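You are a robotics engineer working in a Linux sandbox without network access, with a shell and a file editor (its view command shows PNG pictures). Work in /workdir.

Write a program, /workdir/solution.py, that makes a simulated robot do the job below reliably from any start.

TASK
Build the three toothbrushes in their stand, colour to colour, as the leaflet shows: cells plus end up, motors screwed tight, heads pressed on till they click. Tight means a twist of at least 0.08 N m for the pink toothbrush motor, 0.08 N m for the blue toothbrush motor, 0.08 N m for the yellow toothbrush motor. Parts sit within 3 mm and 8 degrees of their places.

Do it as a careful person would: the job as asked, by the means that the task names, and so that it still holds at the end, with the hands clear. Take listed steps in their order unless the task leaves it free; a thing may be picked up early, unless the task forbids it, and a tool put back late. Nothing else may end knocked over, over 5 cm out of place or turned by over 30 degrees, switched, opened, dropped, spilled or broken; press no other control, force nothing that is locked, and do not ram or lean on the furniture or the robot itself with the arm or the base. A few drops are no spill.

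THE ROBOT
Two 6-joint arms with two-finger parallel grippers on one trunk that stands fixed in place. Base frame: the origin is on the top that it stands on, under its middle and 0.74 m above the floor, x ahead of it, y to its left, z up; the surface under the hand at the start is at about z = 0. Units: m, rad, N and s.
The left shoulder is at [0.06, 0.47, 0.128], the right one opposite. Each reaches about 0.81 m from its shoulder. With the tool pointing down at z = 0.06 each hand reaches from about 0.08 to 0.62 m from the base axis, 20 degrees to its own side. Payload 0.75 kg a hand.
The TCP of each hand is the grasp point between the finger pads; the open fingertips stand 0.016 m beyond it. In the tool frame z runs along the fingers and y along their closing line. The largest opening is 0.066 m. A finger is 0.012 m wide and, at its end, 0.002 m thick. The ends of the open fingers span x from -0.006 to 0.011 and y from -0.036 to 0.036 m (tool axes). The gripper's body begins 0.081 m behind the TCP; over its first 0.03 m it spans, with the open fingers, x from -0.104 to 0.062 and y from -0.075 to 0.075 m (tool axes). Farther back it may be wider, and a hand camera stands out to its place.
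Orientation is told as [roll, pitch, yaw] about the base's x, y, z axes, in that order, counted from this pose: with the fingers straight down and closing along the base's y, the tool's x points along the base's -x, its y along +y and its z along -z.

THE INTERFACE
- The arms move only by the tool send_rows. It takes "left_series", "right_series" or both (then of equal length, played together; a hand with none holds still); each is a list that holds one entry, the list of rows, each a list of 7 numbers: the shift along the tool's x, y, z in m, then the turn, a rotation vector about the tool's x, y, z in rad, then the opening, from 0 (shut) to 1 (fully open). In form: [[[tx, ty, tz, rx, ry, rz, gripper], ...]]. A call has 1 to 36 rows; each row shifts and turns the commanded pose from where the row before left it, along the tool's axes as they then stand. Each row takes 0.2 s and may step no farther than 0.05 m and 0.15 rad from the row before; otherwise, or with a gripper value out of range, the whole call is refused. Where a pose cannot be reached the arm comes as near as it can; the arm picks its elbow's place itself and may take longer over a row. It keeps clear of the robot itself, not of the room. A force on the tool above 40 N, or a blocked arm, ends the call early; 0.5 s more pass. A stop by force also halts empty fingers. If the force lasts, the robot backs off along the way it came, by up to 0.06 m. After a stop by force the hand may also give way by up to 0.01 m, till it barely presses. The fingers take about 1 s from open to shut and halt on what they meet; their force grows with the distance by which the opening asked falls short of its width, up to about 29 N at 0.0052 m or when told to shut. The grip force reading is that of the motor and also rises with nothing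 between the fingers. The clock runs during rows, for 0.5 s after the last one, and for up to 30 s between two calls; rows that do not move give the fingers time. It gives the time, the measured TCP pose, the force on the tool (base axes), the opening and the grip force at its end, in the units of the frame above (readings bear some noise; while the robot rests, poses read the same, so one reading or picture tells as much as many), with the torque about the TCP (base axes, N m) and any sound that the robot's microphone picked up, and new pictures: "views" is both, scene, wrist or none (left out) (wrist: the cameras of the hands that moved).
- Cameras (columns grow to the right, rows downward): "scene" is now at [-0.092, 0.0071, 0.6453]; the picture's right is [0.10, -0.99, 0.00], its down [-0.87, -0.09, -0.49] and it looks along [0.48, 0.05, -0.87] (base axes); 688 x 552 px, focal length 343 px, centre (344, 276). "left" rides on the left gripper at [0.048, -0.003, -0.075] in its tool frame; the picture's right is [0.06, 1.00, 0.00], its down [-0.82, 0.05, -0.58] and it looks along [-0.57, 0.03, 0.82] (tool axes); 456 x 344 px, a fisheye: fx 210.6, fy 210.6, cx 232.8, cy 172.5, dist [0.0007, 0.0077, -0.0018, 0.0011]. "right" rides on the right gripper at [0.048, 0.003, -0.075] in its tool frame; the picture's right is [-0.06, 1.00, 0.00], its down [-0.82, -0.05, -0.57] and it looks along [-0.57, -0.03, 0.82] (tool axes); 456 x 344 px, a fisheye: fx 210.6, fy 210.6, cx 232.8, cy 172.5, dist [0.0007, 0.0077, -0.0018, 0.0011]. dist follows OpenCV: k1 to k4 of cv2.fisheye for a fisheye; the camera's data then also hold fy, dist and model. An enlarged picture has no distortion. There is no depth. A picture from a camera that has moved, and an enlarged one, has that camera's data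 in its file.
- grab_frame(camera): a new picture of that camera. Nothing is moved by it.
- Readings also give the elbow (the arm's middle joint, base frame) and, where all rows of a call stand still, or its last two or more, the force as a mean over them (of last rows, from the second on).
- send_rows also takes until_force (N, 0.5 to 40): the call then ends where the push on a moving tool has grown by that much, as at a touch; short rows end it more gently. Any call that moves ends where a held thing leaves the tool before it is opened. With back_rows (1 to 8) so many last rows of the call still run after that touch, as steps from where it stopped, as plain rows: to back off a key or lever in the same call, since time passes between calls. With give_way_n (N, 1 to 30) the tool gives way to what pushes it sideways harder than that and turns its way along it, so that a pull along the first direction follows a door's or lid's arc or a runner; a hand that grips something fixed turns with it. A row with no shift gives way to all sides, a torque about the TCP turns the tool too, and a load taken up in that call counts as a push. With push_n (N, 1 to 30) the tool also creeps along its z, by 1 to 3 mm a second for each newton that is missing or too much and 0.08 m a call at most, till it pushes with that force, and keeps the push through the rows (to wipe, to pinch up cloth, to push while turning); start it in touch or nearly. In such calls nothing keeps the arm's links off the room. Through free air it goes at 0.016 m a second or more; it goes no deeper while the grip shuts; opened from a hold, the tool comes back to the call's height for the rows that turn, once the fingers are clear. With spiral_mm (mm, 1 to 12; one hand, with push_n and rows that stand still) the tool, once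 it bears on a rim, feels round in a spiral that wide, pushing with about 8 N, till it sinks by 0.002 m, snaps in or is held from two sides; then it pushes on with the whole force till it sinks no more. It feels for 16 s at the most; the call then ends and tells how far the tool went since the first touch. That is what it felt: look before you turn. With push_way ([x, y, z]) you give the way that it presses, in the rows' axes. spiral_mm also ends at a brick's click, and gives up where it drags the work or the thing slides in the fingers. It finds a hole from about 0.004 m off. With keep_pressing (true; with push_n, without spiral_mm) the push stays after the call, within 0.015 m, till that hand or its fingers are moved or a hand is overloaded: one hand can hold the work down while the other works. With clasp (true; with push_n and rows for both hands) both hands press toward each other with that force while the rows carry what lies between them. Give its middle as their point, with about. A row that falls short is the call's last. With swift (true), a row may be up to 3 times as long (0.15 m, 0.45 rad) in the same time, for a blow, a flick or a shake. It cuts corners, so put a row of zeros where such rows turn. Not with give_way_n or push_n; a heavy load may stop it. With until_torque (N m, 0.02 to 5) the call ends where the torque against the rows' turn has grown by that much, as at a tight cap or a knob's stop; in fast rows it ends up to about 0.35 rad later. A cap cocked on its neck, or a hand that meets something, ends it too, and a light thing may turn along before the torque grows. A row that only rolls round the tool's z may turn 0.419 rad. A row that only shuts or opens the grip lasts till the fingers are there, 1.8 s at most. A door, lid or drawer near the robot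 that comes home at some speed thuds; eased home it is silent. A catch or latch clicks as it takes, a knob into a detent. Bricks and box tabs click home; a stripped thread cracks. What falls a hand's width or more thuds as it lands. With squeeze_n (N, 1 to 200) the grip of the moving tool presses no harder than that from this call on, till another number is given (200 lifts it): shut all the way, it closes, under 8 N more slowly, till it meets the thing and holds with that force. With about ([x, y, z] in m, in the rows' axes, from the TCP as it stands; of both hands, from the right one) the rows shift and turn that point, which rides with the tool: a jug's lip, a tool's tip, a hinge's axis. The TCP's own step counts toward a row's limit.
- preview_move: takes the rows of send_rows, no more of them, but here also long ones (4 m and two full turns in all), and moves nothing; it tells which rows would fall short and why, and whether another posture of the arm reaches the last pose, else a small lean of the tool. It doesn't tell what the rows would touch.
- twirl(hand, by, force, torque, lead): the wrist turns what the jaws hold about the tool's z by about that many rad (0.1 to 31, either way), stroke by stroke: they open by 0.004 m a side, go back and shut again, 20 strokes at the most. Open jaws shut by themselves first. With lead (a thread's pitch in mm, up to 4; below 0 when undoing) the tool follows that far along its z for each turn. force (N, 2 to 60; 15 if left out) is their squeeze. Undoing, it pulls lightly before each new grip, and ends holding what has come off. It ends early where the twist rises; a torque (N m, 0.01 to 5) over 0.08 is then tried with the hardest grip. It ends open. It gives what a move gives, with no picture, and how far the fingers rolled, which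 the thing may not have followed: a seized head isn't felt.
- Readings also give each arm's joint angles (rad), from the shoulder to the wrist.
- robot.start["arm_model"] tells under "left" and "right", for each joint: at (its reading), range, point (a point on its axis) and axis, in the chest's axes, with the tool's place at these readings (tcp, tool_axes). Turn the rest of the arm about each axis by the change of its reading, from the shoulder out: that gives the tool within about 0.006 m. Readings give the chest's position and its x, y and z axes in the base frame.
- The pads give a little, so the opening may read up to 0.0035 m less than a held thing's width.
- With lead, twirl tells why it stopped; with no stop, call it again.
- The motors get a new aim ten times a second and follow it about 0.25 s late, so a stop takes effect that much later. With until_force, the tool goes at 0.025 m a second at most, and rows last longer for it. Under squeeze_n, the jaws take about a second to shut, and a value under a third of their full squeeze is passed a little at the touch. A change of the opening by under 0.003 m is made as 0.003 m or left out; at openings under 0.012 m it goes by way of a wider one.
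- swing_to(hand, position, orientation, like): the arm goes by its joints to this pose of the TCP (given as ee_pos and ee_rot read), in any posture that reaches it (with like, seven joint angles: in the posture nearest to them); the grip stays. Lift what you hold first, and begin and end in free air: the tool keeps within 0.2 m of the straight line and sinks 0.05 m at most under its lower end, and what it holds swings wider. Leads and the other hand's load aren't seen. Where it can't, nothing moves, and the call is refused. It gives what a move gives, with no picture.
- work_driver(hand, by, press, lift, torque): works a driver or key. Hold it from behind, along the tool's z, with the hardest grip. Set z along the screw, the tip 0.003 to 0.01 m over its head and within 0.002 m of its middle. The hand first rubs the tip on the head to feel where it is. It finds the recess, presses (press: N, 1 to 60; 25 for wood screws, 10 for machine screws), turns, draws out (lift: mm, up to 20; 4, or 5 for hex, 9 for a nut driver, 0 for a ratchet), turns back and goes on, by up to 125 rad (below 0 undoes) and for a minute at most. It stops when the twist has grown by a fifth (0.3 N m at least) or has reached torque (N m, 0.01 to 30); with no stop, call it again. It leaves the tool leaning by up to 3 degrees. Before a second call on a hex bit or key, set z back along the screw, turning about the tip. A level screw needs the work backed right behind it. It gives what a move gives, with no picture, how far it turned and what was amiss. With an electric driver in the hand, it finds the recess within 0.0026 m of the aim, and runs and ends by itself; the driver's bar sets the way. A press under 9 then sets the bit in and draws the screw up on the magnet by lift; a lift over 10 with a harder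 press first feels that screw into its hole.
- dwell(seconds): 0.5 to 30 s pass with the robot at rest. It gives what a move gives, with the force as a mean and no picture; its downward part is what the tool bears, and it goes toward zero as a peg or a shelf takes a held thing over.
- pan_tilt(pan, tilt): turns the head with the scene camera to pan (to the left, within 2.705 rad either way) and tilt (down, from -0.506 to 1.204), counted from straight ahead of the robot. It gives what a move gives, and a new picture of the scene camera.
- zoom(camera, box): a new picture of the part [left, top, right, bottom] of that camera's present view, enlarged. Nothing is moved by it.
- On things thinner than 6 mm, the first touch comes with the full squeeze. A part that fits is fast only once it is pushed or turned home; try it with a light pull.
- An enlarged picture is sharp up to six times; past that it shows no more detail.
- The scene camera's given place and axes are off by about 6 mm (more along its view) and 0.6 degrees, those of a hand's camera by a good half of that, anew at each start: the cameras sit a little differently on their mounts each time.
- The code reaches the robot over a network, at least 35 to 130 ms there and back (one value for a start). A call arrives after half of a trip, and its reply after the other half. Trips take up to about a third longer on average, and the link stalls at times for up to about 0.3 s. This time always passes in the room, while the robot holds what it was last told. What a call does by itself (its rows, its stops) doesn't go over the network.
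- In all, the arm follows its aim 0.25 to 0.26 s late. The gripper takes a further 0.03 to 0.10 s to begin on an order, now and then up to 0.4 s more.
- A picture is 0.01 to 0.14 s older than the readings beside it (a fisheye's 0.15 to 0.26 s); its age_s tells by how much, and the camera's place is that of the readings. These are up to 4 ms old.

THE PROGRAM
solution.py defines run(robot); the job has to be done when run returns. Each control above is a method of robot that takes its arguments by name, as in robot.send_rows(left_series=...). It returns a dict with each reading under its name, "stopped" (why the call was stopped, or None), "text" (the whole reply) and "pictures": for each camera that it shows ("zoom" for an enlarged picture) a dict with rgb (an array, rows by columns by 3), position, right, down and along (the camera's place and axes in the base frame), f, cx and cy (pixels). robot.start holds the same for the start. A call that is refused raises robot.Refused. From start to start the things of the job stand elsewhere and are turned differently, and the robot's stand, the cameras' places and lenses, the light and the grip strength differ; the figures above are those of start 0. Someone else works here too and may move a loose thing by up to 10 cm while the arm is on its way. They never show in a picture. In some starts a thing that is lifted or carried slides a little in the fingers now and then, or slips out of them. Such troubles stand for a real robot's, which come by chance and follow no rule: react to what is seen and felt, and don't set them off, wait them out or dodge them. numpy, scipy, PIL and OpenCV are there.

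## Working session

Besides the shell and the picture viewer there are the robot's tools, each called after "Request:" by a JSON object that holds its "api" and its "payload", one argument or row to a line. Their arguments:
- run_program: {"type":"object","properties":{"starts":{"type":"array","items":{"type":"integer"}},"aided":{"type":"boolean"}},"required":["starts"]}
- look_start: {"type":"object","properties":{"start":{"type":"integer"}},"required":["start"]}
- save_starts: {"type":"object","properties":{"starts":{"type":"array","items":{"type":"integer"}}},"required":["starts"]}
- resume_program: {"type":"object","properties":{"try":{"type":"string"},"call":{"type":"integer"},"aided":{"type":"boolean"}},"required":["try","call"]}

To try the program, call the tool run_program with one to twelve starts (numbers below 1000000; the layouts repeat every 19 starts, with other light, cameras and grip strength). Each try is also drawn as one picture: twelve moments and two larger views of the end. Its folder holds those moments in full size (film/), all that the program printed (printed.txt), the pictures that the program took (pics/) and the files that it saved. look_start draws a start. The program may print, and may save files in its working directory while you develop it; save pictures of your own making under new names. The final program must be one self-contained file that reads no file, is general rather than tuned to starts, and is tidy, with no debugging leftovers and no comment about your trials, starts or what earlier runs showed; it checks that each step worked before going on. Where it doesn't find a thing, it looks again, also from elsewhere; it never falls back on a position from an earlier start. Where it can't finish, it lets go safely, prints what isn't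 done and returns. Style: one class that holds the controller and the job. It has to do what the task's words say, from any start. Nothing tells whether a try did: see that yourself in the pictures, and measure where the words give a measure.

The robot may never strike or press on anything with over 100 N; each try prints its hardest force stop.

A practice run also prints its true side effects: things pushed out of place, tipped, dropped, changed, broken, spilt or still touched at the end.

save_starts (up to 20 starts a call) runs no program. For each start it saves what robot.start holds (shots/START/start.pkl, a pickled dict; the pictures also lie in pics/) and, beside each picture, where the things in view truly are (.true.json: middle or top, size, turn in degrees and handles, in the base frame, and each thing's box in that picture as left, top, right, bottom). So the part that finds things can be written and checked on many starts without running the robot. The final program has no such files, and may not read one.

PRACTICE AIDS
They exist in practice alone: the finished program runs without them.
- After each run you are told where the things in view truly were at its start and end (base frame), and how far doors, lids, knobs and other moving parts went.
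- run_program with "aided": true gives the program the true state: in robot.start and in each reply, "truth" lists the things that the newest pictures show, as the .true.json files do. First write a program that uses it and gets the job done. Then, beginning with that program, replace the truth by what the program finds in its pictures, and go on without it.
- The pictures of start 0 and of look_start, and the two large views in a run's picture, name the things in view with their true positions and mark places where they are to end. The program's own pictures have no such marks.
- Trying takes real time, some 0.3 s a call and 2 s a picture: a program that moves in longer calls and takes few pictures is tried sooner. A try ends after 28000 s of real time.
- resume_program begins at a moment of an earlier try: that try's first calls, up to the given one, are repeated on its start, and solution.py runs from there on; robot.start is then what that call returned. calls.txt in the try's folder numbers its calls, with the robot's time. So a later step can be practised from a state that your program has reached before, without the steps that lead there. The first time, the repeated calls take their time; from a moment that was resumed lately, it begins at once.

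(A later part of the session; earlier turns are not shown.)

Request:
{"api": "run_program", "payload": {
  "starts": [0,1,2,4,5,6,11,12,13,15,17,18],
  "aided": true
}}

```text
start 0: the program ran to its end; ended at 2014 s after 1464 calls; force stops 0; side effects: none; picture: runs/027_start0/film.png
truly, at the start (base frame, m): pink toothbrush handle middle [0.291, 0.211, 0.049], turned -90.0 degrees; toothbrush dry cell middle [0.203, 0.179, 0.039], turned 28.0 degrees; pink name ring middle [0.189, -0.146, 0.018], turned -47.0 degrees; blue toothbrush handle middle [0.348, 0.401, 0.012], turned -138.0 degrees; toothbrush dry cell middle [0.201, 0.211, 0.039], turned -90.0 degrees; blue name ring middle [0.227, 0.139, 0.018], turned 57.0 degrees; yellow toothbrush handle middle [0.25, 0.182, 0.049], turned -102.0 degrees; toothbrush dry cell middle [0.254, 0.255, 0.039], turned 134.0 degrees; yellow name ring middle [0.171, -0.227, 0.018], turned -90.0 degrees; pink toothbrush motor middle [0.351, -0.24, 0.012], turned 32.0 degrees; pink bristled brush head middle [0.229, -0.171, 0.052], turned -90.0 degrees; blue toothbrush motor middle [0.285, 0.088, 0.026], turned 148.0 degrees; blue bristled brush head middle [0.229, -0.227, 0.052], turned -90.0 degrees; yellow toothbrush motor middle [0.267, -0.18, 0.026], turned -168.0 degrees; yellow bristled brush head middle [0.229, -0.115, 0.052], turned -90.0 degrees; toothbrush leaflet middle [0.448, 0.025, 0.133], turned -90.0 degrees
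truly, at the end (base frame, m): pink toothbrush handle middle [0.232, 0.081, 0.061], turned -93.0 degrees; pink name ring middle [0.189, -0.146, 0.018], turned -47.0 degrees; blue toothbrush handle middle [0.231, 0.019, 0.061], turned 86.0 degrees; blue name ring middle [0.227, 0.139, 0.018], turned 57.0 degrees; yellow toothbrush handle middle [0.231, -0.042, 0.061], turned -92.0 degrees; yellow name ring middle [0.105, -0.1, 0.004], turned 55.0 degrees; pink toothbrush motor middle [0.232, 0.081, 0.128], turned 113.0 degrees; pink bristled brush head middle [0.229, -0.171, 0.052], turned -90.0 degrees; blue toothbrush motor middle [0.231, 0.019, 0.128], turned 51.0 degrees; blue bristled brush head middle [0.229, -0.227, 0.052], turned -90.0 degrees; yellow toothbrush motor middle [0.231, -0.042, 0.128], turned 94.0 degrees; yellow bristled brush head middle [0.229, -0.115, 0.052], turned -90.0 degrees; small yellow t-shirt middle [0.349, -0.399, 0.03], its own corners (two of the hem, then the upper outer ends) [[0.27, -0.405, 0.001], [0.342, -0.397, 0.001], [0.398, -0.499, 0.001], [0.294, -0.324, 0.001]], the middle of its top edge [0.433, -0.423, 0.005], 20% lying open; toothbrush leaflet middle [0.448, 0.025, 0.133], turned -90.0 degrees; stone toothbrush stand middle [0.231, 0.019, 0.032], turned -90.0 degrees; toothbrush parts board middle [0.231, 0.02, 0.014], turned -90.0 degrees
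Trouble: the yellow motor has slid too far in the fingers
Trouble: the yellow motor has slid too far in the fingers
Trouble: the yellow motor has slid too far in the fingers
Trouble: the yellow ring does not go in
~~~~~^^^^^^^^^^^^^^
  File "/workdir/v/built.py", line 1877, in attempt
    action()
    ~~~~~~^^
  File "solution.py", line 11, in advance
    if s.t>1900 or s.__dict__.get('nt',0)>3: raise EOFError('dev cap')
                                             ^^^^^^^^^^^^^^^^^^^^^^^^^
EOFError: dev cap

t=2014

start 1: the program ran to its end; ended at 558 s after 376 calls; force stops 0; side effects: none; picture: runs/027_start1/film.png
truly, at the start (base frame, m): pink toothbrush handle middle [0.241, 0.261, 0.049], turned -90.0 degrees; toothbrush dry cell middle [0.056, 0.106, 0.007], turned -89.0 degrees; pink name ring middle [0.092, -0.008, 0.018], turned 31.0 degrees; blue toothbrush handle middle [0.327, 0.315, 0.035], turned 68.0 degrees; toothbrush dry cell middle [0.173, 0.268, 0.039], turned 22.0 degrees; blue name ring middle [0.133, -0.154, 0.018], turned -77.0 degrees; yellow toothbrush handle middle [0.24, 0.148, 0.049], turned 15.0 degrees; toothbrush dry cell middle [0.163, 0.38, 0.007], turned 1.0 degrees; yellow name ring middle [0.286, -0.168, 0.004], turned -109.0 degrees; pink toothbrush motor middle [0.261, -0.222, 0.021], turned -137.0 degrees; pink bristled brush head middle [0.179, -0.121, 0.052], turned -90.0 degrees; blue toothbrush motor middle [0.251, -0.023, 0.027], turned -151.0 degrees; blue bristled brush head middle [0.179, -0.177, 0.052], turned -90.0 degrees; yellow toothbrush motor middle [0.265, 0.028, 0.027], turned -144.0 degrees; yellow bristled brush head middle [0.179, -0.065, 0.052], turned -90.0 degrees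; toothbrush leaflet middle [0.391, 0.07, 0.133], turned -90.0 degrees
truly, at the end (base frame, m): pink toothbrush handle middle [0.181, 0.132, 0.061], turned -90.0 degrees; toothbrush dry cell middle [0.056, 0.106, 0.007], turned -89.0 degrees; pink name ring middle [0.092, -0.008, 0.018], turned 31.0 degrees; blue toothbrush handle middle [0.181, 0.071, 0.061], turned -90.0 degrees; toothbrush dry cell middle [0.18, 0.071, 0.082], turned 19.0 degrees; blue name ring middle [0.133, -0.154, 0.018], turned -77.0 degrees; yellow toothbrush handle middle [0.18, 0.009, 0.061], turned 90.0 degrees; toothbrush dry cell middle [0.163, 0.38, 0.007], turned 1.0 degrees; yellow name ring middle [0.286, -0.168, 0.004], turned -109.0 degrees; pink toothbrush motor middle [0.261, -0.222, 0.021], turned -138.0 degrees; pink bristled brush head middle [0.179, -0.121, 0.052], turned -90.0 degrees; blue toothbrush motor middle [0.251, -0.023, 0.027], turned -151.0 degrees; blue bristled brush head middle [0.179, -0.177, 0.052], turned -90.0 degrees; yellow toothbrush motor middle [0.021, -0.132, 0.013], turned -91.0 degrees; yellow bristled brush head middle [0.179, -0.065, 0.052], turned -90.0 degrees; small yellow t-shirt middle [0.299, -0.351, 0.032], its own corners (two of the hem, then the upper outer ends) [[0.22, -0.355, 0.001], [0.292, -0.347, 0.001], [0.348, -0.449, 0.001], [0.244, -0.275, 0.001]], the middle of its top edge [0.383, -0.373, 0.005], 20% lying open
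Trouble: the dry cell is not where it was
Trouble: no cell is found within reach
Trouble: no cell is found within reach
Trouble: no cell is found within reach
~~~~~^^^^^^^^^^^^^^
  File "/workdir/v/built.py", line 1877, in attempt
    action()
    ~~~~~~^^
  File "solution.py", line 11, in advance
    if s.t>1900 or s.__dict__.get('nt',0)>3: raise EOFError('dev cap')
                                             ^^^^^^^^^^^^^^^^^^^^^^^^^
EOFError: dev cap

t=558

start 2: the program ran to its end; ended at 1215 s after 688 calls; force stops 0; side effects: none; picture: runs/027_start2/film.png
truly, at the start (base frame, m): pink toothbrush handle middle [0.195, 0.156, 0.049], turned -45.0 degrees; toothbrush dry cell middle [0.114, -0.056, 0.039], turned -158.0 degrees; pink name ring middle [0.116, 0.069, 0.018], turned -153.0 degrees; blue toothbrush handle middle [0.306, 0.256, 0.035], turned 89.0 degrees; toothbrush dry cell middle [0.09, 0.165, 0.039], turned 70.0 degrees; blue name ring middle [0.219, -0.262, 0.018], turned 70.0 degrees; yellow toothbrush handle middle [0.244, -0.072, 0.049], turned -83.0 degrees; toothbrush dry cell middle [0.102, 0.258, 0.025], turned 107.0 degrees; yellow name ring middle [0.237, -0.336, 0.004], turned 118.0 degrees; pink toothbrush motor middle [0.278, -0.281, 0.027], turned 49.0 degrees; pink bristled brush head middle [0.179, -0.221, 0.052], turned -90.0 degrees; blue toothbrush motor middle [0.254, -0.141, 0.027], turned 150.0 degrees; blue bristled brush head middle [0.179, -0.277, 0.052], turned -90.0 degrees; yellow toothbrush motor middle [0.241, -0.221, 0.055], turned -90.0 degrees; yellow bristled brush head middle [0.179, -0.165, 0.052], turned -90.0 degrees; toothbrush leaflet middle [0.393, -0.025, 0.133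], turned -90.0 degrees
truly, at the end (base frame, m): pink toothbrush handle middle [0.181, 0.032, 0.061], turned -92.0 degrees; pink name ring middle [0.181, 0.032, 0.151], turned -20.0 degrees; blue toothbrush handle middle [0.181, -0.03, 0.061], turned 89.0 degrees; blue name ring middle [0.181, -0.03, 0.151], turned -139.0 degrees; yellow toothbrush handle middle [0.181, -0.092, 0.061], turned -91.0 degrees; yellow name ring middle [0.181, -0.092, 0.151], turned 152.0 degrees; pink toothbrush motor middle [0.181, 0.031, 0.128], turned 152.0 degrees; pink bristled brush head middle [0.179, 0.032, 0.193], turned -92.0 degrees; blue toothbrush motor middle [0.181, -0.03, 0.128], turned 120.0 degrees; blue bristled brush head middle [0.179, -0.03, 0.193], turned -91.0 degrees; yellow toothbrush motor middle [0.181, -0.092, 0.128], turned 120.0 degrees; yellow bristled brush head middle [0.179, -0.092, 0.193], turned -91.0 degrees; small yellow t-shirt middle [0.299, -0.451, 0.032], its own corners (two of the hem, then the upper outer ends) [[0.22, -0.455, 0.001], [0.292, -0.447, 0.001], [0.348, -0.549, 0.001], [0.244, -0.374, 0.001]], the middle of its top edge [0.383, -0.473, 0.005], 20% lying open; toothbrush leaflet middle [0.393, -0.025, 0.133], turned -90.0 degrees; stone toothbrush stand middle [0.181, -0.03, 0.032], turned -90.0 degrees; toothbrush parts board middle [0.181, -0.03, 0.014], turned -90.0 degrees
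All three toothbrushes are built.
t=1215

start 4: the program ran to its end; ended at 1005 s after 641 calls; force stops 0; side effects: none; picture: runs/027_start4/film.png
truly, at the start (base frame, m): pink toothbrush handle middle [0.241, 0.161, 0.049], turned -90.0 degrees; toothbrush dry cell middle [0.103, 0.03, 0.039], turned 127.0 degrees; pink name ring middle [0.091, -0.082, 0.018], turned -74.0 degrees; blue toothbrush handle middle [0.305, 0.253, 0.035], turned 41.0 degrees; toothbrush dry cell middle [0.218, 0.227, 0.039], turned -157.0 degrees; blue name ring middle [0.092, -0.221, 0.018], turned 130.0 degrees; yellow toothbrush handle middle [0.256, -0.031, 0.049], turned -35.0 degrees; toothbrush dry cell middle [0.098, 0.262, 0.025], turned 70.0 degrees; yellow name ring middle [0.143, -0.245, 0.018], turned -74.0 degrees; pink toothbrush motor middle [0.038, -0.272, 0.012], turned 38.0 degrees; pink bristled brush head middle [0.179, -0.221, 0.052], turned -90.0 degrees; blue toothbrush motor middle [0.241, -0.165, 0.055], turned -90.0 degrees; blue bristled brush head middle [0.179, -0.277, 0.052], turned -90.0 degrees; yellow toothbrush motor middle [0.255, -0.239, 0.027], turned -149.0 degrees; yellow bristled brush head middle [0.179, -0.165, 0.052], turned -90.0 degrees; toothbrush leaflet middle [0.391, -0.03, 0.133], turned -90.0 degrees
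truly, at the end (base frame, m): pink toothbrush handle middle [0.181, 0.032, 0.061], turned -91.0 degrees; pink name ring middle [0.091, -0.082, 0.018], turned -74.0 degrees; blue toothbrush handle middle [0.181, -0.03, 0.061], turned -90.0 degrees; blue name ring middle [0.092, -0.221, 0.018], turned 130.0 degrees; yellow toothbrush handle middle [0.181, -0.092, 0.061], turned -93.0 degrees; yellow name ring middle [0.143, -0.245, 0.018], turned -74.0 degrees; pink toothbrush motor middle [0.181, 0.032, 0.128], turned 7.0 degrees; pink bristled brush head middle [0.179, -0.221, 0.052], turned -90.0 degrees; blue toothbrush motor middle [0.161, -0.025, 0.132], turned -64.0 degrees; blue bristled brush head middle [0.179, -0.277, 0.052], turned -90.0 degrees; yellow toothbrush motor middle [0.181, -0.092, 0.128], turned 29.0 degrees; yellow bristled brush head middle [0.179, -0.165, 0.052], turned -90.0 degrees; small yellow t-shirt middle [0.299, -0.451, 0.032], its own corners (two of the hem, then the upper outer ends) [[0.22, -0.455, 0.001], [0.292, -0.447, 0.001], [0.348, -0.549, 0.001], [0.244, -0.374, 0.001]], the middle of its top edge [0.383, -0.473, 0.005], 20% lying open; toothbrush leaflet middle [0.391, -0.03, 0.133], turned -90.0 degrees; stone toothbrush stand middle [0.181, -0.03, 0.032], turned -90.0 degrees; toothbrush parts board middle [0.181, -0.03, 0.014], turned -90.0 degrees
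Trouble: the blue motor is not in its seat
Trouble: no motor is found within reach
Trouble: no motor is found within reach
Trouble: no motor is found within reach
~~~~~^^^^^^^^^^^^^^
  File "/workdir/v/built.py", line 1877, in attempt
    action()
    ~~~~~~^^
  File "solution.py", line 11, in advance
    if s.t>1900 or s.__dict__.get('nt',0)>3: raise EOFError('dev cap')
                                             ^^^^^^^^^^^^^^^^^^^^^^^^^
EOFError: dev cap

t=1005

start 5: the program ran to its end; ended at 1263 s after 1198 calls; force stops 0; side effects: none; picture: runs/027_start5/film.png
truly, at the start (base frame, m): pink toothbrush handle middle [0.243, 0.055, 0.049], turned -180.0 degrees; toothbrush dry cell middle [0.089, -0.114, 0.039], turned -177.0 degrees; pink name ring middle [0.058, -0.123, 0.004], turned -145.0 degrees; blue toothbrush handle middle [0.341, 0.228, 0.035], turned -18.0 degrees; toothbrush dry cell middle [0.186, 0.166, 0.039], turned 57.0 degrees; blue name ring middle [0.076, -0.27, 0.004], turned 25.0 degrees; yellow toothbrush handle middle [0.241, 0.105, 0.049], turned -90.0 degrees; toothbrush dry cell middle [0.114, 0.231, 0.039], turned -69.0 degrees; yellow name ring middle [0.117, -0.257, 0.018], turned 101.0 degrees; pink toothbrush motor middle [0.096, -0.215, 0.027], turned -159.0 degrees; pink bristled brush head middle [0.179, -0.221, 0.052], turned -90.0 degrees; blue toothbrush motor middle [0.213, -0.169, 0.026], turned 172.0 degrees; blue bristled brush head middle [0.179, -0.277, 0.052], turned -90.0 degrees; yellow toothbrush motor middle [0.241, -0.221, 0.055], turned -90.0 degrees; yellow bristled brush head middle [0.179, -0.165, 0.052], turned -90.0 degrees; toothbrush leaflet middle [0.391, -0.03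, 0.133], turned -90.0 degrees
truly, at the end (base frame, m): pink toothbrush handle middle [0.095, 0.168, 0.028], turned -73.0 degrees; pink name ring middle [0.058, -0.123, 0.004], turned -145.0 degrees; blue toothbrush handle middle [0.181, -0.03, 0.061], turned -94.0 degrees; blue name ring middle [0.076, -0.27, 0.004], turned 25.0 degrees; yellow toothbrush handle middle [0.181, -0.092, 0.061], turned -90.0 degrees; yellow name ring middle [0.117, -0.257, 0.018], turned 101.0 degrees; pink toothbrush motor middle [0.023, 0.168, 0.012], turned 105.0 degrees; pink bristled brush head middle [0.179, -0.221, 0.052], turned -90.0 degrees; blue toothbrush motor middle [0.181, -0.03, 0.128], turned 33.0 degrees; blue bristled brush head middle [0.179, -0.277, 0.052], turned -90.0 degrees; yellow toothbrush motor middle [0.186, -0.072, 0.131], turned -56.0 degrees; yellow bristled brush head middle [0.179, -0.165, 0.052], turned -90.0 degrees; small yellow t-shirt middle [0.299, -0.451, 0.032], its own corners (two of the hem, then the upper outer ends) [[0.22, -0.455, 0.001], [0.292, -0.447, 0.001], [0.348, -0.549, 0.001], [0.244, -0.374, 0.001]], the middle of its top edge [0.383, -0.473, 0.005], 20% lying open; toothbrush leaflet middle [0.391, -0.03, 0.133], turned -90.0 degrees; stone toothbrush stand middle [0.181, -0.03, 0.032], turned -90.0 degrees; toothbrush parts board middle [0.181, -0.03, 0.014], turned -90.0 degrees
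Trouble: the pink motor has slid too far in the fingers
Trouble: the yellow motor is not in its seat
Trouble: the pink motor does not go in
Trouble: the pink motor has slid too far in the fingers
~~~~~^^^^^^^^^^^^^^
  File "/workdir/v/built.py", line 1877, in attempt
    action()
    ~~~~~~^^
  File "solution.py", line 11, in advance
    if s.t>1900 or s.__dict__.get('nt',0)>3: raise EOFError('dev cap')
                                             ^^^^^^^^^^^^^^^^^^^^^^^^^
EOFError: dev cap

t=1263

start 6: the program ran to its end; ended at 1155 s after 635 calls; force stops 0; side effects: none; picture: runs/027_start6/film.png
truly, at the start (base frame, m): pink toothbrush handle middle [0.203, 0.177, 0.049], turned 17.0 degrees; toothbrush dry cell middle [0.127, 0.006, 0.039], turned 165.0 degrees; pink name ring middle [0.072, -0.014, 0.008], turned -98.0 degrees; blue toothbrush handle middle [0.298, 0.213, 0.035], turned 10.0 degrees; toothbrush dry cell middle [0.077, 0.169, 0.025], turned -3.0 degrees; blue name ring middle [0.073, -0.224, 0.004], turned 86.0 degrees; yellow toothbrush handle middle [0.208, 0.094, 0.049], turned 51.0 degrees; toothbrush dry cell middle [0.168, 0.248, 0.039], turned 39.0 degrees; yellow name ring middle [0.066, -0.276, 0.004], turned 146.0 degrees; pink toothbrush motor middle [0.241, -0.277, 0.055], turned -90.0 degrees; pink bristled brush head middle [0.179, -0.221, 0.052], turned -90.0 degrees; blue toothbrush motor middle [0.23, -0.066, 0.027], turned 167.0 degrees; blue bristled brush head middle [0.179, -0.277, 0.052], turned -90.0 degrees; yellow toothbrush motor middle [0.214, -0.218, 0.026], turned 147.0 degrees; yellow bristled brush head middle [0.179, -0.165, 0.052], turned -90.0 degrees; toothbrush leaflet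 middle [0.391, -0.057, 0.133], turned -90.0 degrees
truly, at the end (base frame, m): pink toothbrush handle middle [0.181, 0.032, 0.061], turned 87.0 degrees; pink name ring middle [0.072, -0.014, 0.008], turned -98.0 degrees; blue toothbrush handle middle [0.181, -0.03, 0.061], turned -92.0 degrees; blue name ring middle [0.181, -0.03, 0.151], turned 40.0 degrees; yellow toothbrush handle middle [0.181, -0.092, 0.061], turned 87.0 degrees; yellow name ring middle [0.181, -0.092, 0.151], turned 104.0 degrees; pink toothbrush motor middle [0.181, 0.032, 0.128], turned -152.0 degrees; pink bristled brush head middle [0.179, -0.221, 0.052], turned -90.0 degrees; blue toothbrush motor middle [0.181, -0.03, 0.128], turned -144.0 degrees; blue bristled brush head middle [0.179, -0.277, 0.052], turned -90.0 degrees; yellow toothbrush motor middle [0.181, -0.092, 0.128], turned 57.0 degrees; yellow bristled brush head middle [0.179, -0.165, 0.052], turned -90.0 degrees; small yellow t-shirt middle [0.299, -0.451, 0.032], its own corners (two of the hem, then the upper outer ends) [[0.22, -0.455, 0.001], [0.292, -0.447, 0.001], [0.348, -0.549, 0.001], [0.244, -0.374, 0.001]], the middle of its top edge [0.383, -0.473, 0.005], 20% lying open; toothbrush leaflet middle [0.391, -0.057, 0.133], turned -90.0 degrees; stone toothbrush stand middle [0.181, -0.03, 0.032], turned -90.0 degrees; toothbrush parts board middle [0.181, -0.03, 0.014], turned -90.0 degrees
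Trouble: no ring is found within reach
Trouble: the pink ring is not where it was
Trouble: the pink ring is not where it was
Trouble: the pink ring is not where it was
~~~~~^^^^^^^^^^^^^^
  File "/workdir/v/built.py", line 1877, in attempt
    action()
    ~~~~~~^^
  File "solution.py", line 11, in advance
    if s.t>1900 or s.__dict__.get('nt',0)>3: raise EOFError('dev cap')
                                             ^^^^^^^^^^^^^^^^^^^^^^^^^
EOFError: dev cap

t=1155

start 11: the program ran to its end; ended at 454 s after 357 calls; force stops 0; side effects: none; picture: runs/027_start11/film.png
truly, at the start (base frame, m): pink toothbrush handle middle [0.247, 0.026, 0.049], turned -114.0 degrees; toothbrush dry cell middle [0.057, -0.042, 0.007], turned -83.0 degrees; pink name ring middle [0.021, -0.198, 0.004], turned 73.0 degrees; blue toothbrush handle middle [0.247, 0.305, 0.012], turned -1.0 degrees; toothbrush dry cell middle [0.151, 0.161, 0.039], turned -90.0 degrees; blue name ring middle [0.303, -0.298, 0.004], turned -71.0 degrees; yellow toothbrush handle middle [0.203, 0.17, 0.049], turned 15.0 degrees; toothbrush dry cell middle [0.18, 0.228, 0.039], turned 154.0 degrees; yellow name ring middle [0.156, -0.319, 0.004], turned -29.0 degrees; pink toothbrush motor middle [0.241, -0.277, 0.055], turned -90.0 degrees; pink bristled brush head middle [0.179, -0.221, 0.052], turned -90.0 degrees; blue toothbrush motor middle [0.264, -0.053, 0.027], turned -89.0 degrees; blue bristled brush head middle [0.179, -0.277, 0.052], turned -90.0 degrees; yellow toothbrush motor middle [0.241, -0.221, 0.055], turned -90.0 degrees; yellow bristled brush head middle [0.179, -0.165, 0.052], turned -90.0 degrees; toothbrush leaflet middle [0.395, -0.042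, 0.133], turned -90.0 degrees
truly, at the end (base frame, m): pink toothbrush handle middle [0.181, 0.032, 0.061], turned -90.0 degrees; toothbrush dry cell middle [0.057, -0.042, 0.007], turned -83.0 degrees; pink name ring middle [0.021, -0.198, 0.004], turned 73.0 degrees; blue toothbrush handle middle [0.181, -0.03, 0.061], turned 90.0 degrees; toothbrush dry cell middle [0.18, 0.032, 0.082], turned -104.0 degrees; blue name ring middle [0.303, -0.298, 0.004], turned -71.0 degrees; yellow toothbrush handle middle [0.181, -0.093, 0.061], turned -90.0 degrees; toothbrush dry cell middle [0.182, -0.03, 0.082], turned 140.0 degrees; yellow name ring middle [0.156, -0.319, 0.004], turned -29.0 degrees; pink toothbrush motor middle [0.241, -0.277, 0.055], turned -90.0 degrees; pink bristled brush head middle [0.179, -0.221, 0.052], turned -90.0 degrees; blue toothbrush motor middle [0.018, -0.148, 0.013], turned 135.0 degrees; blue bristled brush head middle [0.179, -0.277, 0.052], turned -90.0 degrees; yellow toothbrush motor middle [0.241, -0.221, 0.055], turned -90.0 degrees; yellow bristled brush head middle [0.179, -0.165, 0.052], turned -90.0 degrees; small yellow t-shirt middle [0.299, -0.451, 0.032], its own corners (two of the hem, then the upper outer ends) [[0.22, -0.455, 0.001], [0.292, -0.447, 0.001], [0.348, -0.549, 0.001], [0.244, -0.374, 0.001]], the middle of its top edge [0.383, -0.473, 0.005], 20% lying open
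Trouble: no cell is found within reach
Trouble: no cell is found within reach
Trouble: no cell is found within reach
Trouble: no cell is found within reach
~~~~~^^^^^^^^^^^^^^
  File "/workdir/v/built.py", line 1877, in attempt
    action()
    ~~~~~~^^
  File "solution.py", line 11, in advance
    if s.t>1900 or s.__dict__.get('nt',0)>3: raise EOFError('dev cap')
                                             ^^^^^^^^^^^^^^^^^^^^^^^^^
EOFError: dev cap

t=454

start 12: the program ran to its end; ended at 1277 s after 708 calls; force stops 0; side effects: none; picture: runs/027_start12/film.png
truly, at the start (base frame, m): pink toothbrush handle middle [0.2, 0.171, 0.049], turned 158.0 degrees; toothbrush dry cell middle [0.106, -0.184, 0.039], turned -76.0 degrees; pink name ring middle [0.072, -0.14, 0.004], turned 15.0 degrees; blue toothbrush handle middle [0.301, 0.214, 0.035], turned 168.0 degrees; toothbrush dry cell middle [0.112, 0.167, 0.039], turned -26.0 degrees; blue name ring middle [0.121, -0.221, 0.018], turned -90.0 degrees; yellow toothbrush handle middle [0.262, -0.121, 0.049], turned 100.0 degrees; toothbrush dry cell middle [0.144, 0.279, 0.007], turned 0.0 degrees; yellow name ring middle [0.064, -0.267, 0.004], turned -151.0 degrees; pink toothbrush motor middle [0.248, -0.327, 0.02], turned -115.0 degrees; pink bristled brush head middle [0.179, -0.221, 0.052], turned -90.0 degrees; blue toothbrush motor middle [0.254, -0.04, 0.026], turned 171.0 degrees; blue bristled brush head middle [0.179, -0.277, 0.052], turned -90.0 degrees; yellow toothbrush motor middle [0.254, -0.205, 0.026], turned -127.0 degrees; yellow bristled brush head middle [0.179, -0.165, 0.052], turned -90.0 degrees; toothbrush leaflet middle [0.397, -0.027, 0.133],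 turned -90.0 degrees
truly, at the end (base frame, m): pink toothbrush handle middle [0.181, 0.032, 0.061], turned 88.0 degrees; pink name ring middle [0.18, 0.031, 0.151], turned -149.0 degrees; blue toothbrush handle middle [0.181, -0.031, 0.061], turned -92.0 degrees; blue name ring middle [0.181, -0.03, 0.151], turned 5.0 degrees; yellow toothbrush handle middle [0.181, -0.093, 0.061], turned 89.0 degrees; yellow name ring middle [0.181, -0.093, 0.151], turned 178.0 degrees; pink toothbrush motor middle [0.181, 0.032, 0.128], turned -178.0 degrees; pink bristled brush head middle [0.179, 0.032, 0.193], turned -92.0 degrees; blue toothbrush motor middle [0.181, -0.031, 0.128], turned 148.0 degrees; blue bristled brush head middle [0.179, -0.03, 0.193], turned -93.0 degrees; yellow toothbrush motor middle [0.181, -0.093, 0.128], turned -20.0 degrees; yellow bristled brush head middle [0.179, -0.093, 0.193], turned -94.0 degrees; small yellow t-shirt middle [0.299, -0.451, 0.032], its own corners (two of the hem, then the upper outer ends) [[0.22, -0.455, 0.001], [0.292, -0.447, 0.001], [0.348, -0.549, 0.001], [0.244, -0.374, 0.001]], the middle of its top edge [0.383, -0.473, 0.005], 20% lying open; toothbrush leaflet middle [0.397, -0.027, 0.133], turned -90.0 degrees; stone toothbrush stand middle [0.181, -0.03, 0.032], turned -90.0 degrees; toothbrush parts board middle [0.181, -0.03, 0.014], turned -90.0 degrees
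Trouble: no cell is found within reach
All three toothbrushes are built.
t=1277

start 13: the program ran to its end; ended at 402 s after 325 calls; force stops 0; side effects: none; picture: runs/027_start13/film.png
truly, at the start (base frame, m): pink toothbrush handle middle [0.313, 0.107, 0.049], turned 84.0 degrees; toothbrush dry cell middle [0.177, 0.133, 0.039], turned -41.0 degrees; pink name ring middle [0.148, 0.031, 0.018], turned 130.0 degrees; blue toothbrush handle middle [0.365, 0.318, 0.035], turned -13.0 degrees; toothbrush dry cell middle [0.208, 0.229, 0.039], turned 150.0 degrees; blue name ring middle [0.193, -0.191, 0.018], turned -95.0 degrees; yellow toothbrush handle middle [0.244, 0.198, 0.049], turned -113.0 degrees; toothbrush dry cell middle [0.109, 0.256, 0.007], turned 87.0 degrees; yellow name ring middle [0.228, -0.272, 0.004], turned 104.0 degrees; pink toothbrush motor middle [0.307, -0.255, 0.026], turned 76.0 degrees; pink bristled brush head middle [0.229, -0.171, 0.052], turned -90.0 degrees; blue toothbrush motor middle [0.265, -0.159, 0.026], turned -179.0 degrees; blue bristled brush head middle [0.229, -0.227, 0.052], turned -90.0 degrees; yellow toothbrush motor middle [0.313, -0.063, 0.026], turned -144.0 degrees; yellow bristled brush head middle [0.229, -0.115, 0.052], turned -90.0 degrees; toothbrush leaflet middle [0.441, 0.02, 0.133], turned -90.0 degrees
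truly, at the end (base frame, m): pink toothbrush handle middle [0.23, 0.082, 0.061], turned 90.0 degrees; toothbrush dry cell middle [0.231, 0.02, 0.082], turned -24.0 degrees; pink name ring middle [0.148, 0.031, 0.018], turned 130.0 degrees; blue toothbrush handle middle [0.231, 0.019, 0.061], turned -90.0 degrees; toothbrush dry cell middle [0.23, 0.082, 0.082], turned 135.0 degrees; blue name ring middle [0.193, -0.191, 0.018], turned -95.0 degrees; yellow toothbrush handle middle [0.23, -0.042, 0.061], turned -90.0 degrees; toothbrush dry cell middle [0.109, 0.256, 0.007], turned 87.0 degrees; yellow name ring middle [0.228, -0.272, 0.004], turned 104.0 degrees; pink toothbrush motor middle [0.307, -0.255, 0.026], turned 76.0 degrees; pink bristled brush head middle [0.229, -0.171, 0.052], turned -90.0 degrees; blue toothbrush motor middle [0.265, -0.159, 0.026], turned -179.0 degrees; blue bristled brush head middle [0.229, -0.227, 0.052], turned -90.0 degrees; yellow toothbrush motor middle [0.313, -0.063, 0.026], turned -144.0 degrees; yellow bristled brush head middle [0.229, -0.115, 0.052], turned -90.0 degrees; small yellow t-shirt middle [0.349, -0.401, 0.032], its own corners (two of the hem, then the upper outer ends) [[0.27, -0.405, 0.001], [0.342, -0.397, 0.001], [0.398, -0.499, 0.001], [0.294, -0.324, 0.001]], the middle of its top edge [0.433, -0.423, 0.005], 20% lying open
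Trouble: the dry cell is not where it was
Trouble: the dry cell is not where it was
Trouble: the dry cell is not where it was
Trouble: no cell is found within reach
~~~~~^^^^^^^^^^^^^^
  File "/workdir/v/built.py", line 1877, in attempt
    action()
    ~~~~~~^^
  File "solution.py", line 11, in advance
    if s.t>1900 or s.__dict__.get('nt',0)>3: raise EOFError('dev cap')
                                             ^^^^^^^^^^^^^^^^^^^^^^^^^
EOFError: dev cap

t=402

start 15: the program ran to its end; ended at 1287 s after 665 calls; force stops 0; side effects: none; picture: runs/027_start15/film.png
truly, at the start (base frame, m): pink toothbrush handle middle [0.341, 0.261, 0.049], turned -90.0 degrees; toothbrush dry cell middle [0.221, 0.082, 0.039], turned -96.0 degrees; pink name ring middle [0.226, 0.209, 0.018], turned 130.0 degrees; blue toothbrush handle middle [0.439, 0.364, 0.012], turned 87.0 degrees; toothbrush dry cell middle [0.187, 0.276, 0.039], turned 170.0 degrees; blue name ring middle [0.245, -0.126, 0.018], turned -168.0 degrees; yellow toothbrush handle middle [0.356, 0.04, 0.049], turned -79.0 degrees; toothbrush dry cell middle [0.172, 0.327, 0.025], turned -62.0 degrees; yellow name ring middle [0.187, -0.203, 0.018], turned 148.0 degrees; pink toothbrush motor middle [0.355, -0.192, 0.026], turned 157.0 degrees; pink bristled brush head middle [0.279, -0.121, 0.052], turned -90.0 degrees; blue toothbrush motor middle [0.341, -0.065, 0.055], turned -90.0 degrees; blue bristled brush head middle [0.279, -0.177, 0.052], turned -90.0 degrees; yellow toothbrush motor middle [0.341, -0.121, 0.055], turned -90.0 degrees; yellow bristled brush head middle [0.279, -0.065, 0.052], turned -90.0 degrees; stone toothbrush stand middle [0.281, 0.07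, 0.032], turned -90.0 degrees
truly, at the end (base frame, m): pink toothbrush handle middle [0.281, 0.132, 0.061], turned -93.0 degrees; pink name ring middle [0.281, 0.132, 0.151], turned -30.0 degrees; blue toothbrush handle middle [0.281, 0.07, 0.061], turned 88.0 degrees; blue name ring middle [0.281, 0.07, 0.151], turned -92.0 degrees; yellow toothbrush handle middle [0.281, 0.008, 0.061], turned -93.0 degrees; yellow name ring middle [0.281, 0.009, 0.151], turned 100.0 degrees; pink toothbrush motor middle [0.281, 0.132, 0.128], turned -157.0 degrees; pink bristled brush head middle [0.279, 0.132, 0.193], turned -93.0 degrees; blue toothbrush motor middle [0.281, 0.07, 0.128], turned -9.0 degrees; blue bristled brush head middle [0.279, 0.07, 0.193], turned -93.0 degrees; yellow toothbrush motor middle [0.281, 0.008, 0.128], turned 12.0 degrees; yellow bristled brush head middle [0.279, 0.009, 0.193], turned -92.0 degrees; small yellow t-shirt middle [0.399, -0.351, 0.032], its own corners (two of the hem, then the upper outer ends) [[0.32, -0.355, 0.001], [0.392, -0.347, 0.001], [0.448, -0.449, 0.001], [0.344, -0.274, 0.001]], the middle of its top edge [0.483, -0.373, 0.005], 20% lying open; stone toothbrush stand middle [0.281, 0.07, 0.032], turned -90.0 degrees; toothbrush parts board middle [0.281, 0.07, 0.014], turned -90.0 degrees; toothbrush leaflet middle [0.491, 0.07, 0.133], turned -90.0 degrees
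All three toothbrushes are built.
t=1287

start 17: the program ran to its end; ended at 1188 s after 646 calls; force stops 0; side effects: none; picture: runs/027_start17/film.png
truly, at the start (base frame, m): pink toothbrush handle middle [0.246, 0.057, 0.049], turned -97.0 degrees; toothbrush dry cell middle [0.123, 0.004, 0.039], turned -13.0 degrees; pink name ring middle [0.024, -0.184, 0.004], turned 65.0 degrees; blue toothbrush handle middle [0.29, 0.259, 0.035], turned 139.0 degrees; toothbrush dry cell middle [0.179, 0.131, 0.039], turned -56.0 degrees; blue name ring middle [0.097, -0.236, 0.018], turned -22.0 degrees; yellow toothbrush handle middle [0.204, 0.186, 0.049], turned 143.0 degrees; toothbrush dry cell middle [0.137, 0.186, 0.039], turned 93.0 degrees; yellow name ring middle [0.29, -0.296, 0.008], turned -83.0 degrees; pink toothbrush motor middle [0.271, -0.33, 0.011], turned -118.0 degrees; pink bristled brush head middle [0.179, -0.221, 0.052], turned -90.0 degrees; blue toothbrush motor middle [0.241, -0.073, 0.027], turned 146.0 degrees; blue bristled brush head middle [0.179, -0.277, 0.052], turned -90.0 degrees; yellow toothbrush motor middle [0.245, -0.143, 0.026], turned -108.0 degrees; yellow bristled brush head middle [0.179, -0.165, 0.052], turned -90.0 degrees; toothbrush leaflet middle [0.391, -0.03, 0.133], turned -90.0 degrees
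truly, at the end (base frame, m): pink toothbrush handle middle [0.181, 0.032, 0.061], turned -93.0 degrees; pink name ring middle [0.181, 0.031, 0.151], turned 142.0 degrees; blue toothbrush handle middle [0.181, -0.03, 0.061], turned 88.0 degrees; blue name ring middle [0.181, -0.03, 0.151], turned 35.0 degrees; yellow toothbrush handle middle [0.181, -0.092, 0.061], turned 87.0 degrees; yellow name ring middle [0.29, -0.296, 0.008], turned -83.0 degrees; pink toothbrush motor middle [0.181, 0.032, 0.128], turned 91.0 degrees; pink bristled brush head middle [0.179, -0.221, 0.052], turned -90.0 degrees; blue toothbrush motor middle [0.181, -0.03, 0.128], turned 150.0 degrees; blue bristled brush head middle [0.179, -0.277, 0.052], turned -90.0 degrees; yellow toothbrush motor middle [0.181, -0.092, 0.128], turned 0.0 degrees; yellow bristled brush head middle [0.179, -0.165, 0.052], turned -90.0 degrees; small yellow t-shirt middle [0.299, -0.451, 0.032], its own corners (two of the hem, then the upper outer ends) [[0.22, -0.455, 0.001], [0.292, -0.447, 0.001], [0.348, -0.549, 0.001], [0.244, -0.374, 0.001]], the middle of its top edge [0.383, -0.473, 0.005], 20% lying open; toothbrush leaflet middle [0.391, -0.03, 0.133], turned -90.0 degrees; stone toothbrush stand middle [0.181, -0.03, 0.032], turned -90.0 degrees; toothbrush parts board middle [0.181, -0.03, 0.014], turned -90.0 degrees
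Trouble: no ring is found within reach
Trouble: no ring is found within reach
Trouble: no ring is found within reach
Trouble: no ring is found within reach
~~~~~^^^^^^^^^^^^^^
  File "/workdir/v/built.py", line 1877, in attempt
    action()
    ~~~~~~^^
  File "solution.py", line 11, in advance
    if s.t>1900 or s.__dict__.get('nt',0)>3: raise EOFError('dev cap')
                                             ^^^^^^^^^^^^^^^^^^^^^^^^^
EOFError: dev cap

t=1188

start 18: the program ran to its end; ended at 1152 s after 678 calls; force stops 0; side effects: none; picture: runs/027_start18/film.png
truly, at the start (base frame, m): pink toothbrush handle middle [0.246, 0.024, 0.049], turned -111.0 degrees; toothbrush dry cell middle [0.122, 0.079, 0.039], turned -60.0 degrees; pink name ring middle [0.047, -0.124, 0.004], turned 118.0 degrees; blue toothbrush handle middle [0.27, 0.231, 0.049], turned -40.0 degrees; toothbrush dry cell middle [0.088, 0.205, 0.039], turned 175.0 degrees; blue name ring middle [0.242, -0.257, 0.018], turned -108.0 degrees; yellow toothbrush handle middle [0.208, 0.147, 0.049], turned 162.0 degrees; toothbrush dry cell middle [0.078, 0.251, 0.025], turned 19.0 degrees; yellow name ring middle [0.073, -0.215, 0.004], turned -77.0 degrees; pink toothbrush motor middle [0.243, -0.328, 0.015], turned -126.0 degrees; pink bristled brush head middle [0.179, -0.221, 0.052], turned -90.0 degrees; blue toothbrush motor middle [0.255, -0.089, 0.027], turned -131.0 degrees; blue bristled brush head middle [0.179, -0.277, 0.052], turned -90.0 degrees; yellow toothbrush motor middle [0.241, -0.221, 0.055], turned -90.0 degrees; yellow bristled brush head middle [0.179, -0.165, 0.052], turned -90.0 degrees; toothbrush leaflet middle [0.391, -0.03, 0.133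], turned -90.0 degrees
truly, at the end (base frame, m): pink toothbrush handle middle [0.181, 0.031, 0.061], turned -91.0 degrees; pink name ring middle [0.181, 0.031, 0.151], turned 177.0 degrees; blue toothbrush handle middle [0.181, -0.031, 0.061], turned -92.0 degrees; blue name ring middle [0.181, -0.031, 0.151], turned -14.0 degrees; yellow toothbrush handle middle [0.181, -0.092, 0.061], turned 88.0 degrees; yellow name ring middle [0.182, -0.092, 0.151], turned -104.0 degrees; pink toothbrush motor middle [0.181, 0.031, 0.128], turned 89.0 degrees; pink bristled brush head middle [0.179, 0.032, 0.193], turned -93.0 degrees; blue toothbrush motor middle [0.181, -0.031, 0.128], turned -3.0 degrees; blue bristled brush head middle [0.179, -0.03, 0.193], turned -93.0 degrees; yellow toothbrush motor middle [0.181, -0.092, 0.128], turned 119.0 degrees; yellow bristled brush head middle [0.179, -0.092, 0.193], turned -91.0 degrees; small yellow t-shirt middle [0.299, -0.451, 0.032], its own corners (two of the hem, then the upper outer ends) [[0.22, -0.455, 0.001], [0.292, -0.447, 0.001], [0.348, -0.549, 0.001], [0.244, -0.374, 0.001]], the middle of its top edge [0.383, -0.473, 0.005], 20% lying open; toothbrush leaflet middle [0.391, -0.03, 0.133], turned -90.0 degrees; stone toothbrush stand middle [0.181, -0.03, 0.032], turned -90.0 degrees; toothbrush parts board middle [0.181, -0.03, 0.014], turned -90.0 degrees
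All three toothbrushes are built.
t=1152
```

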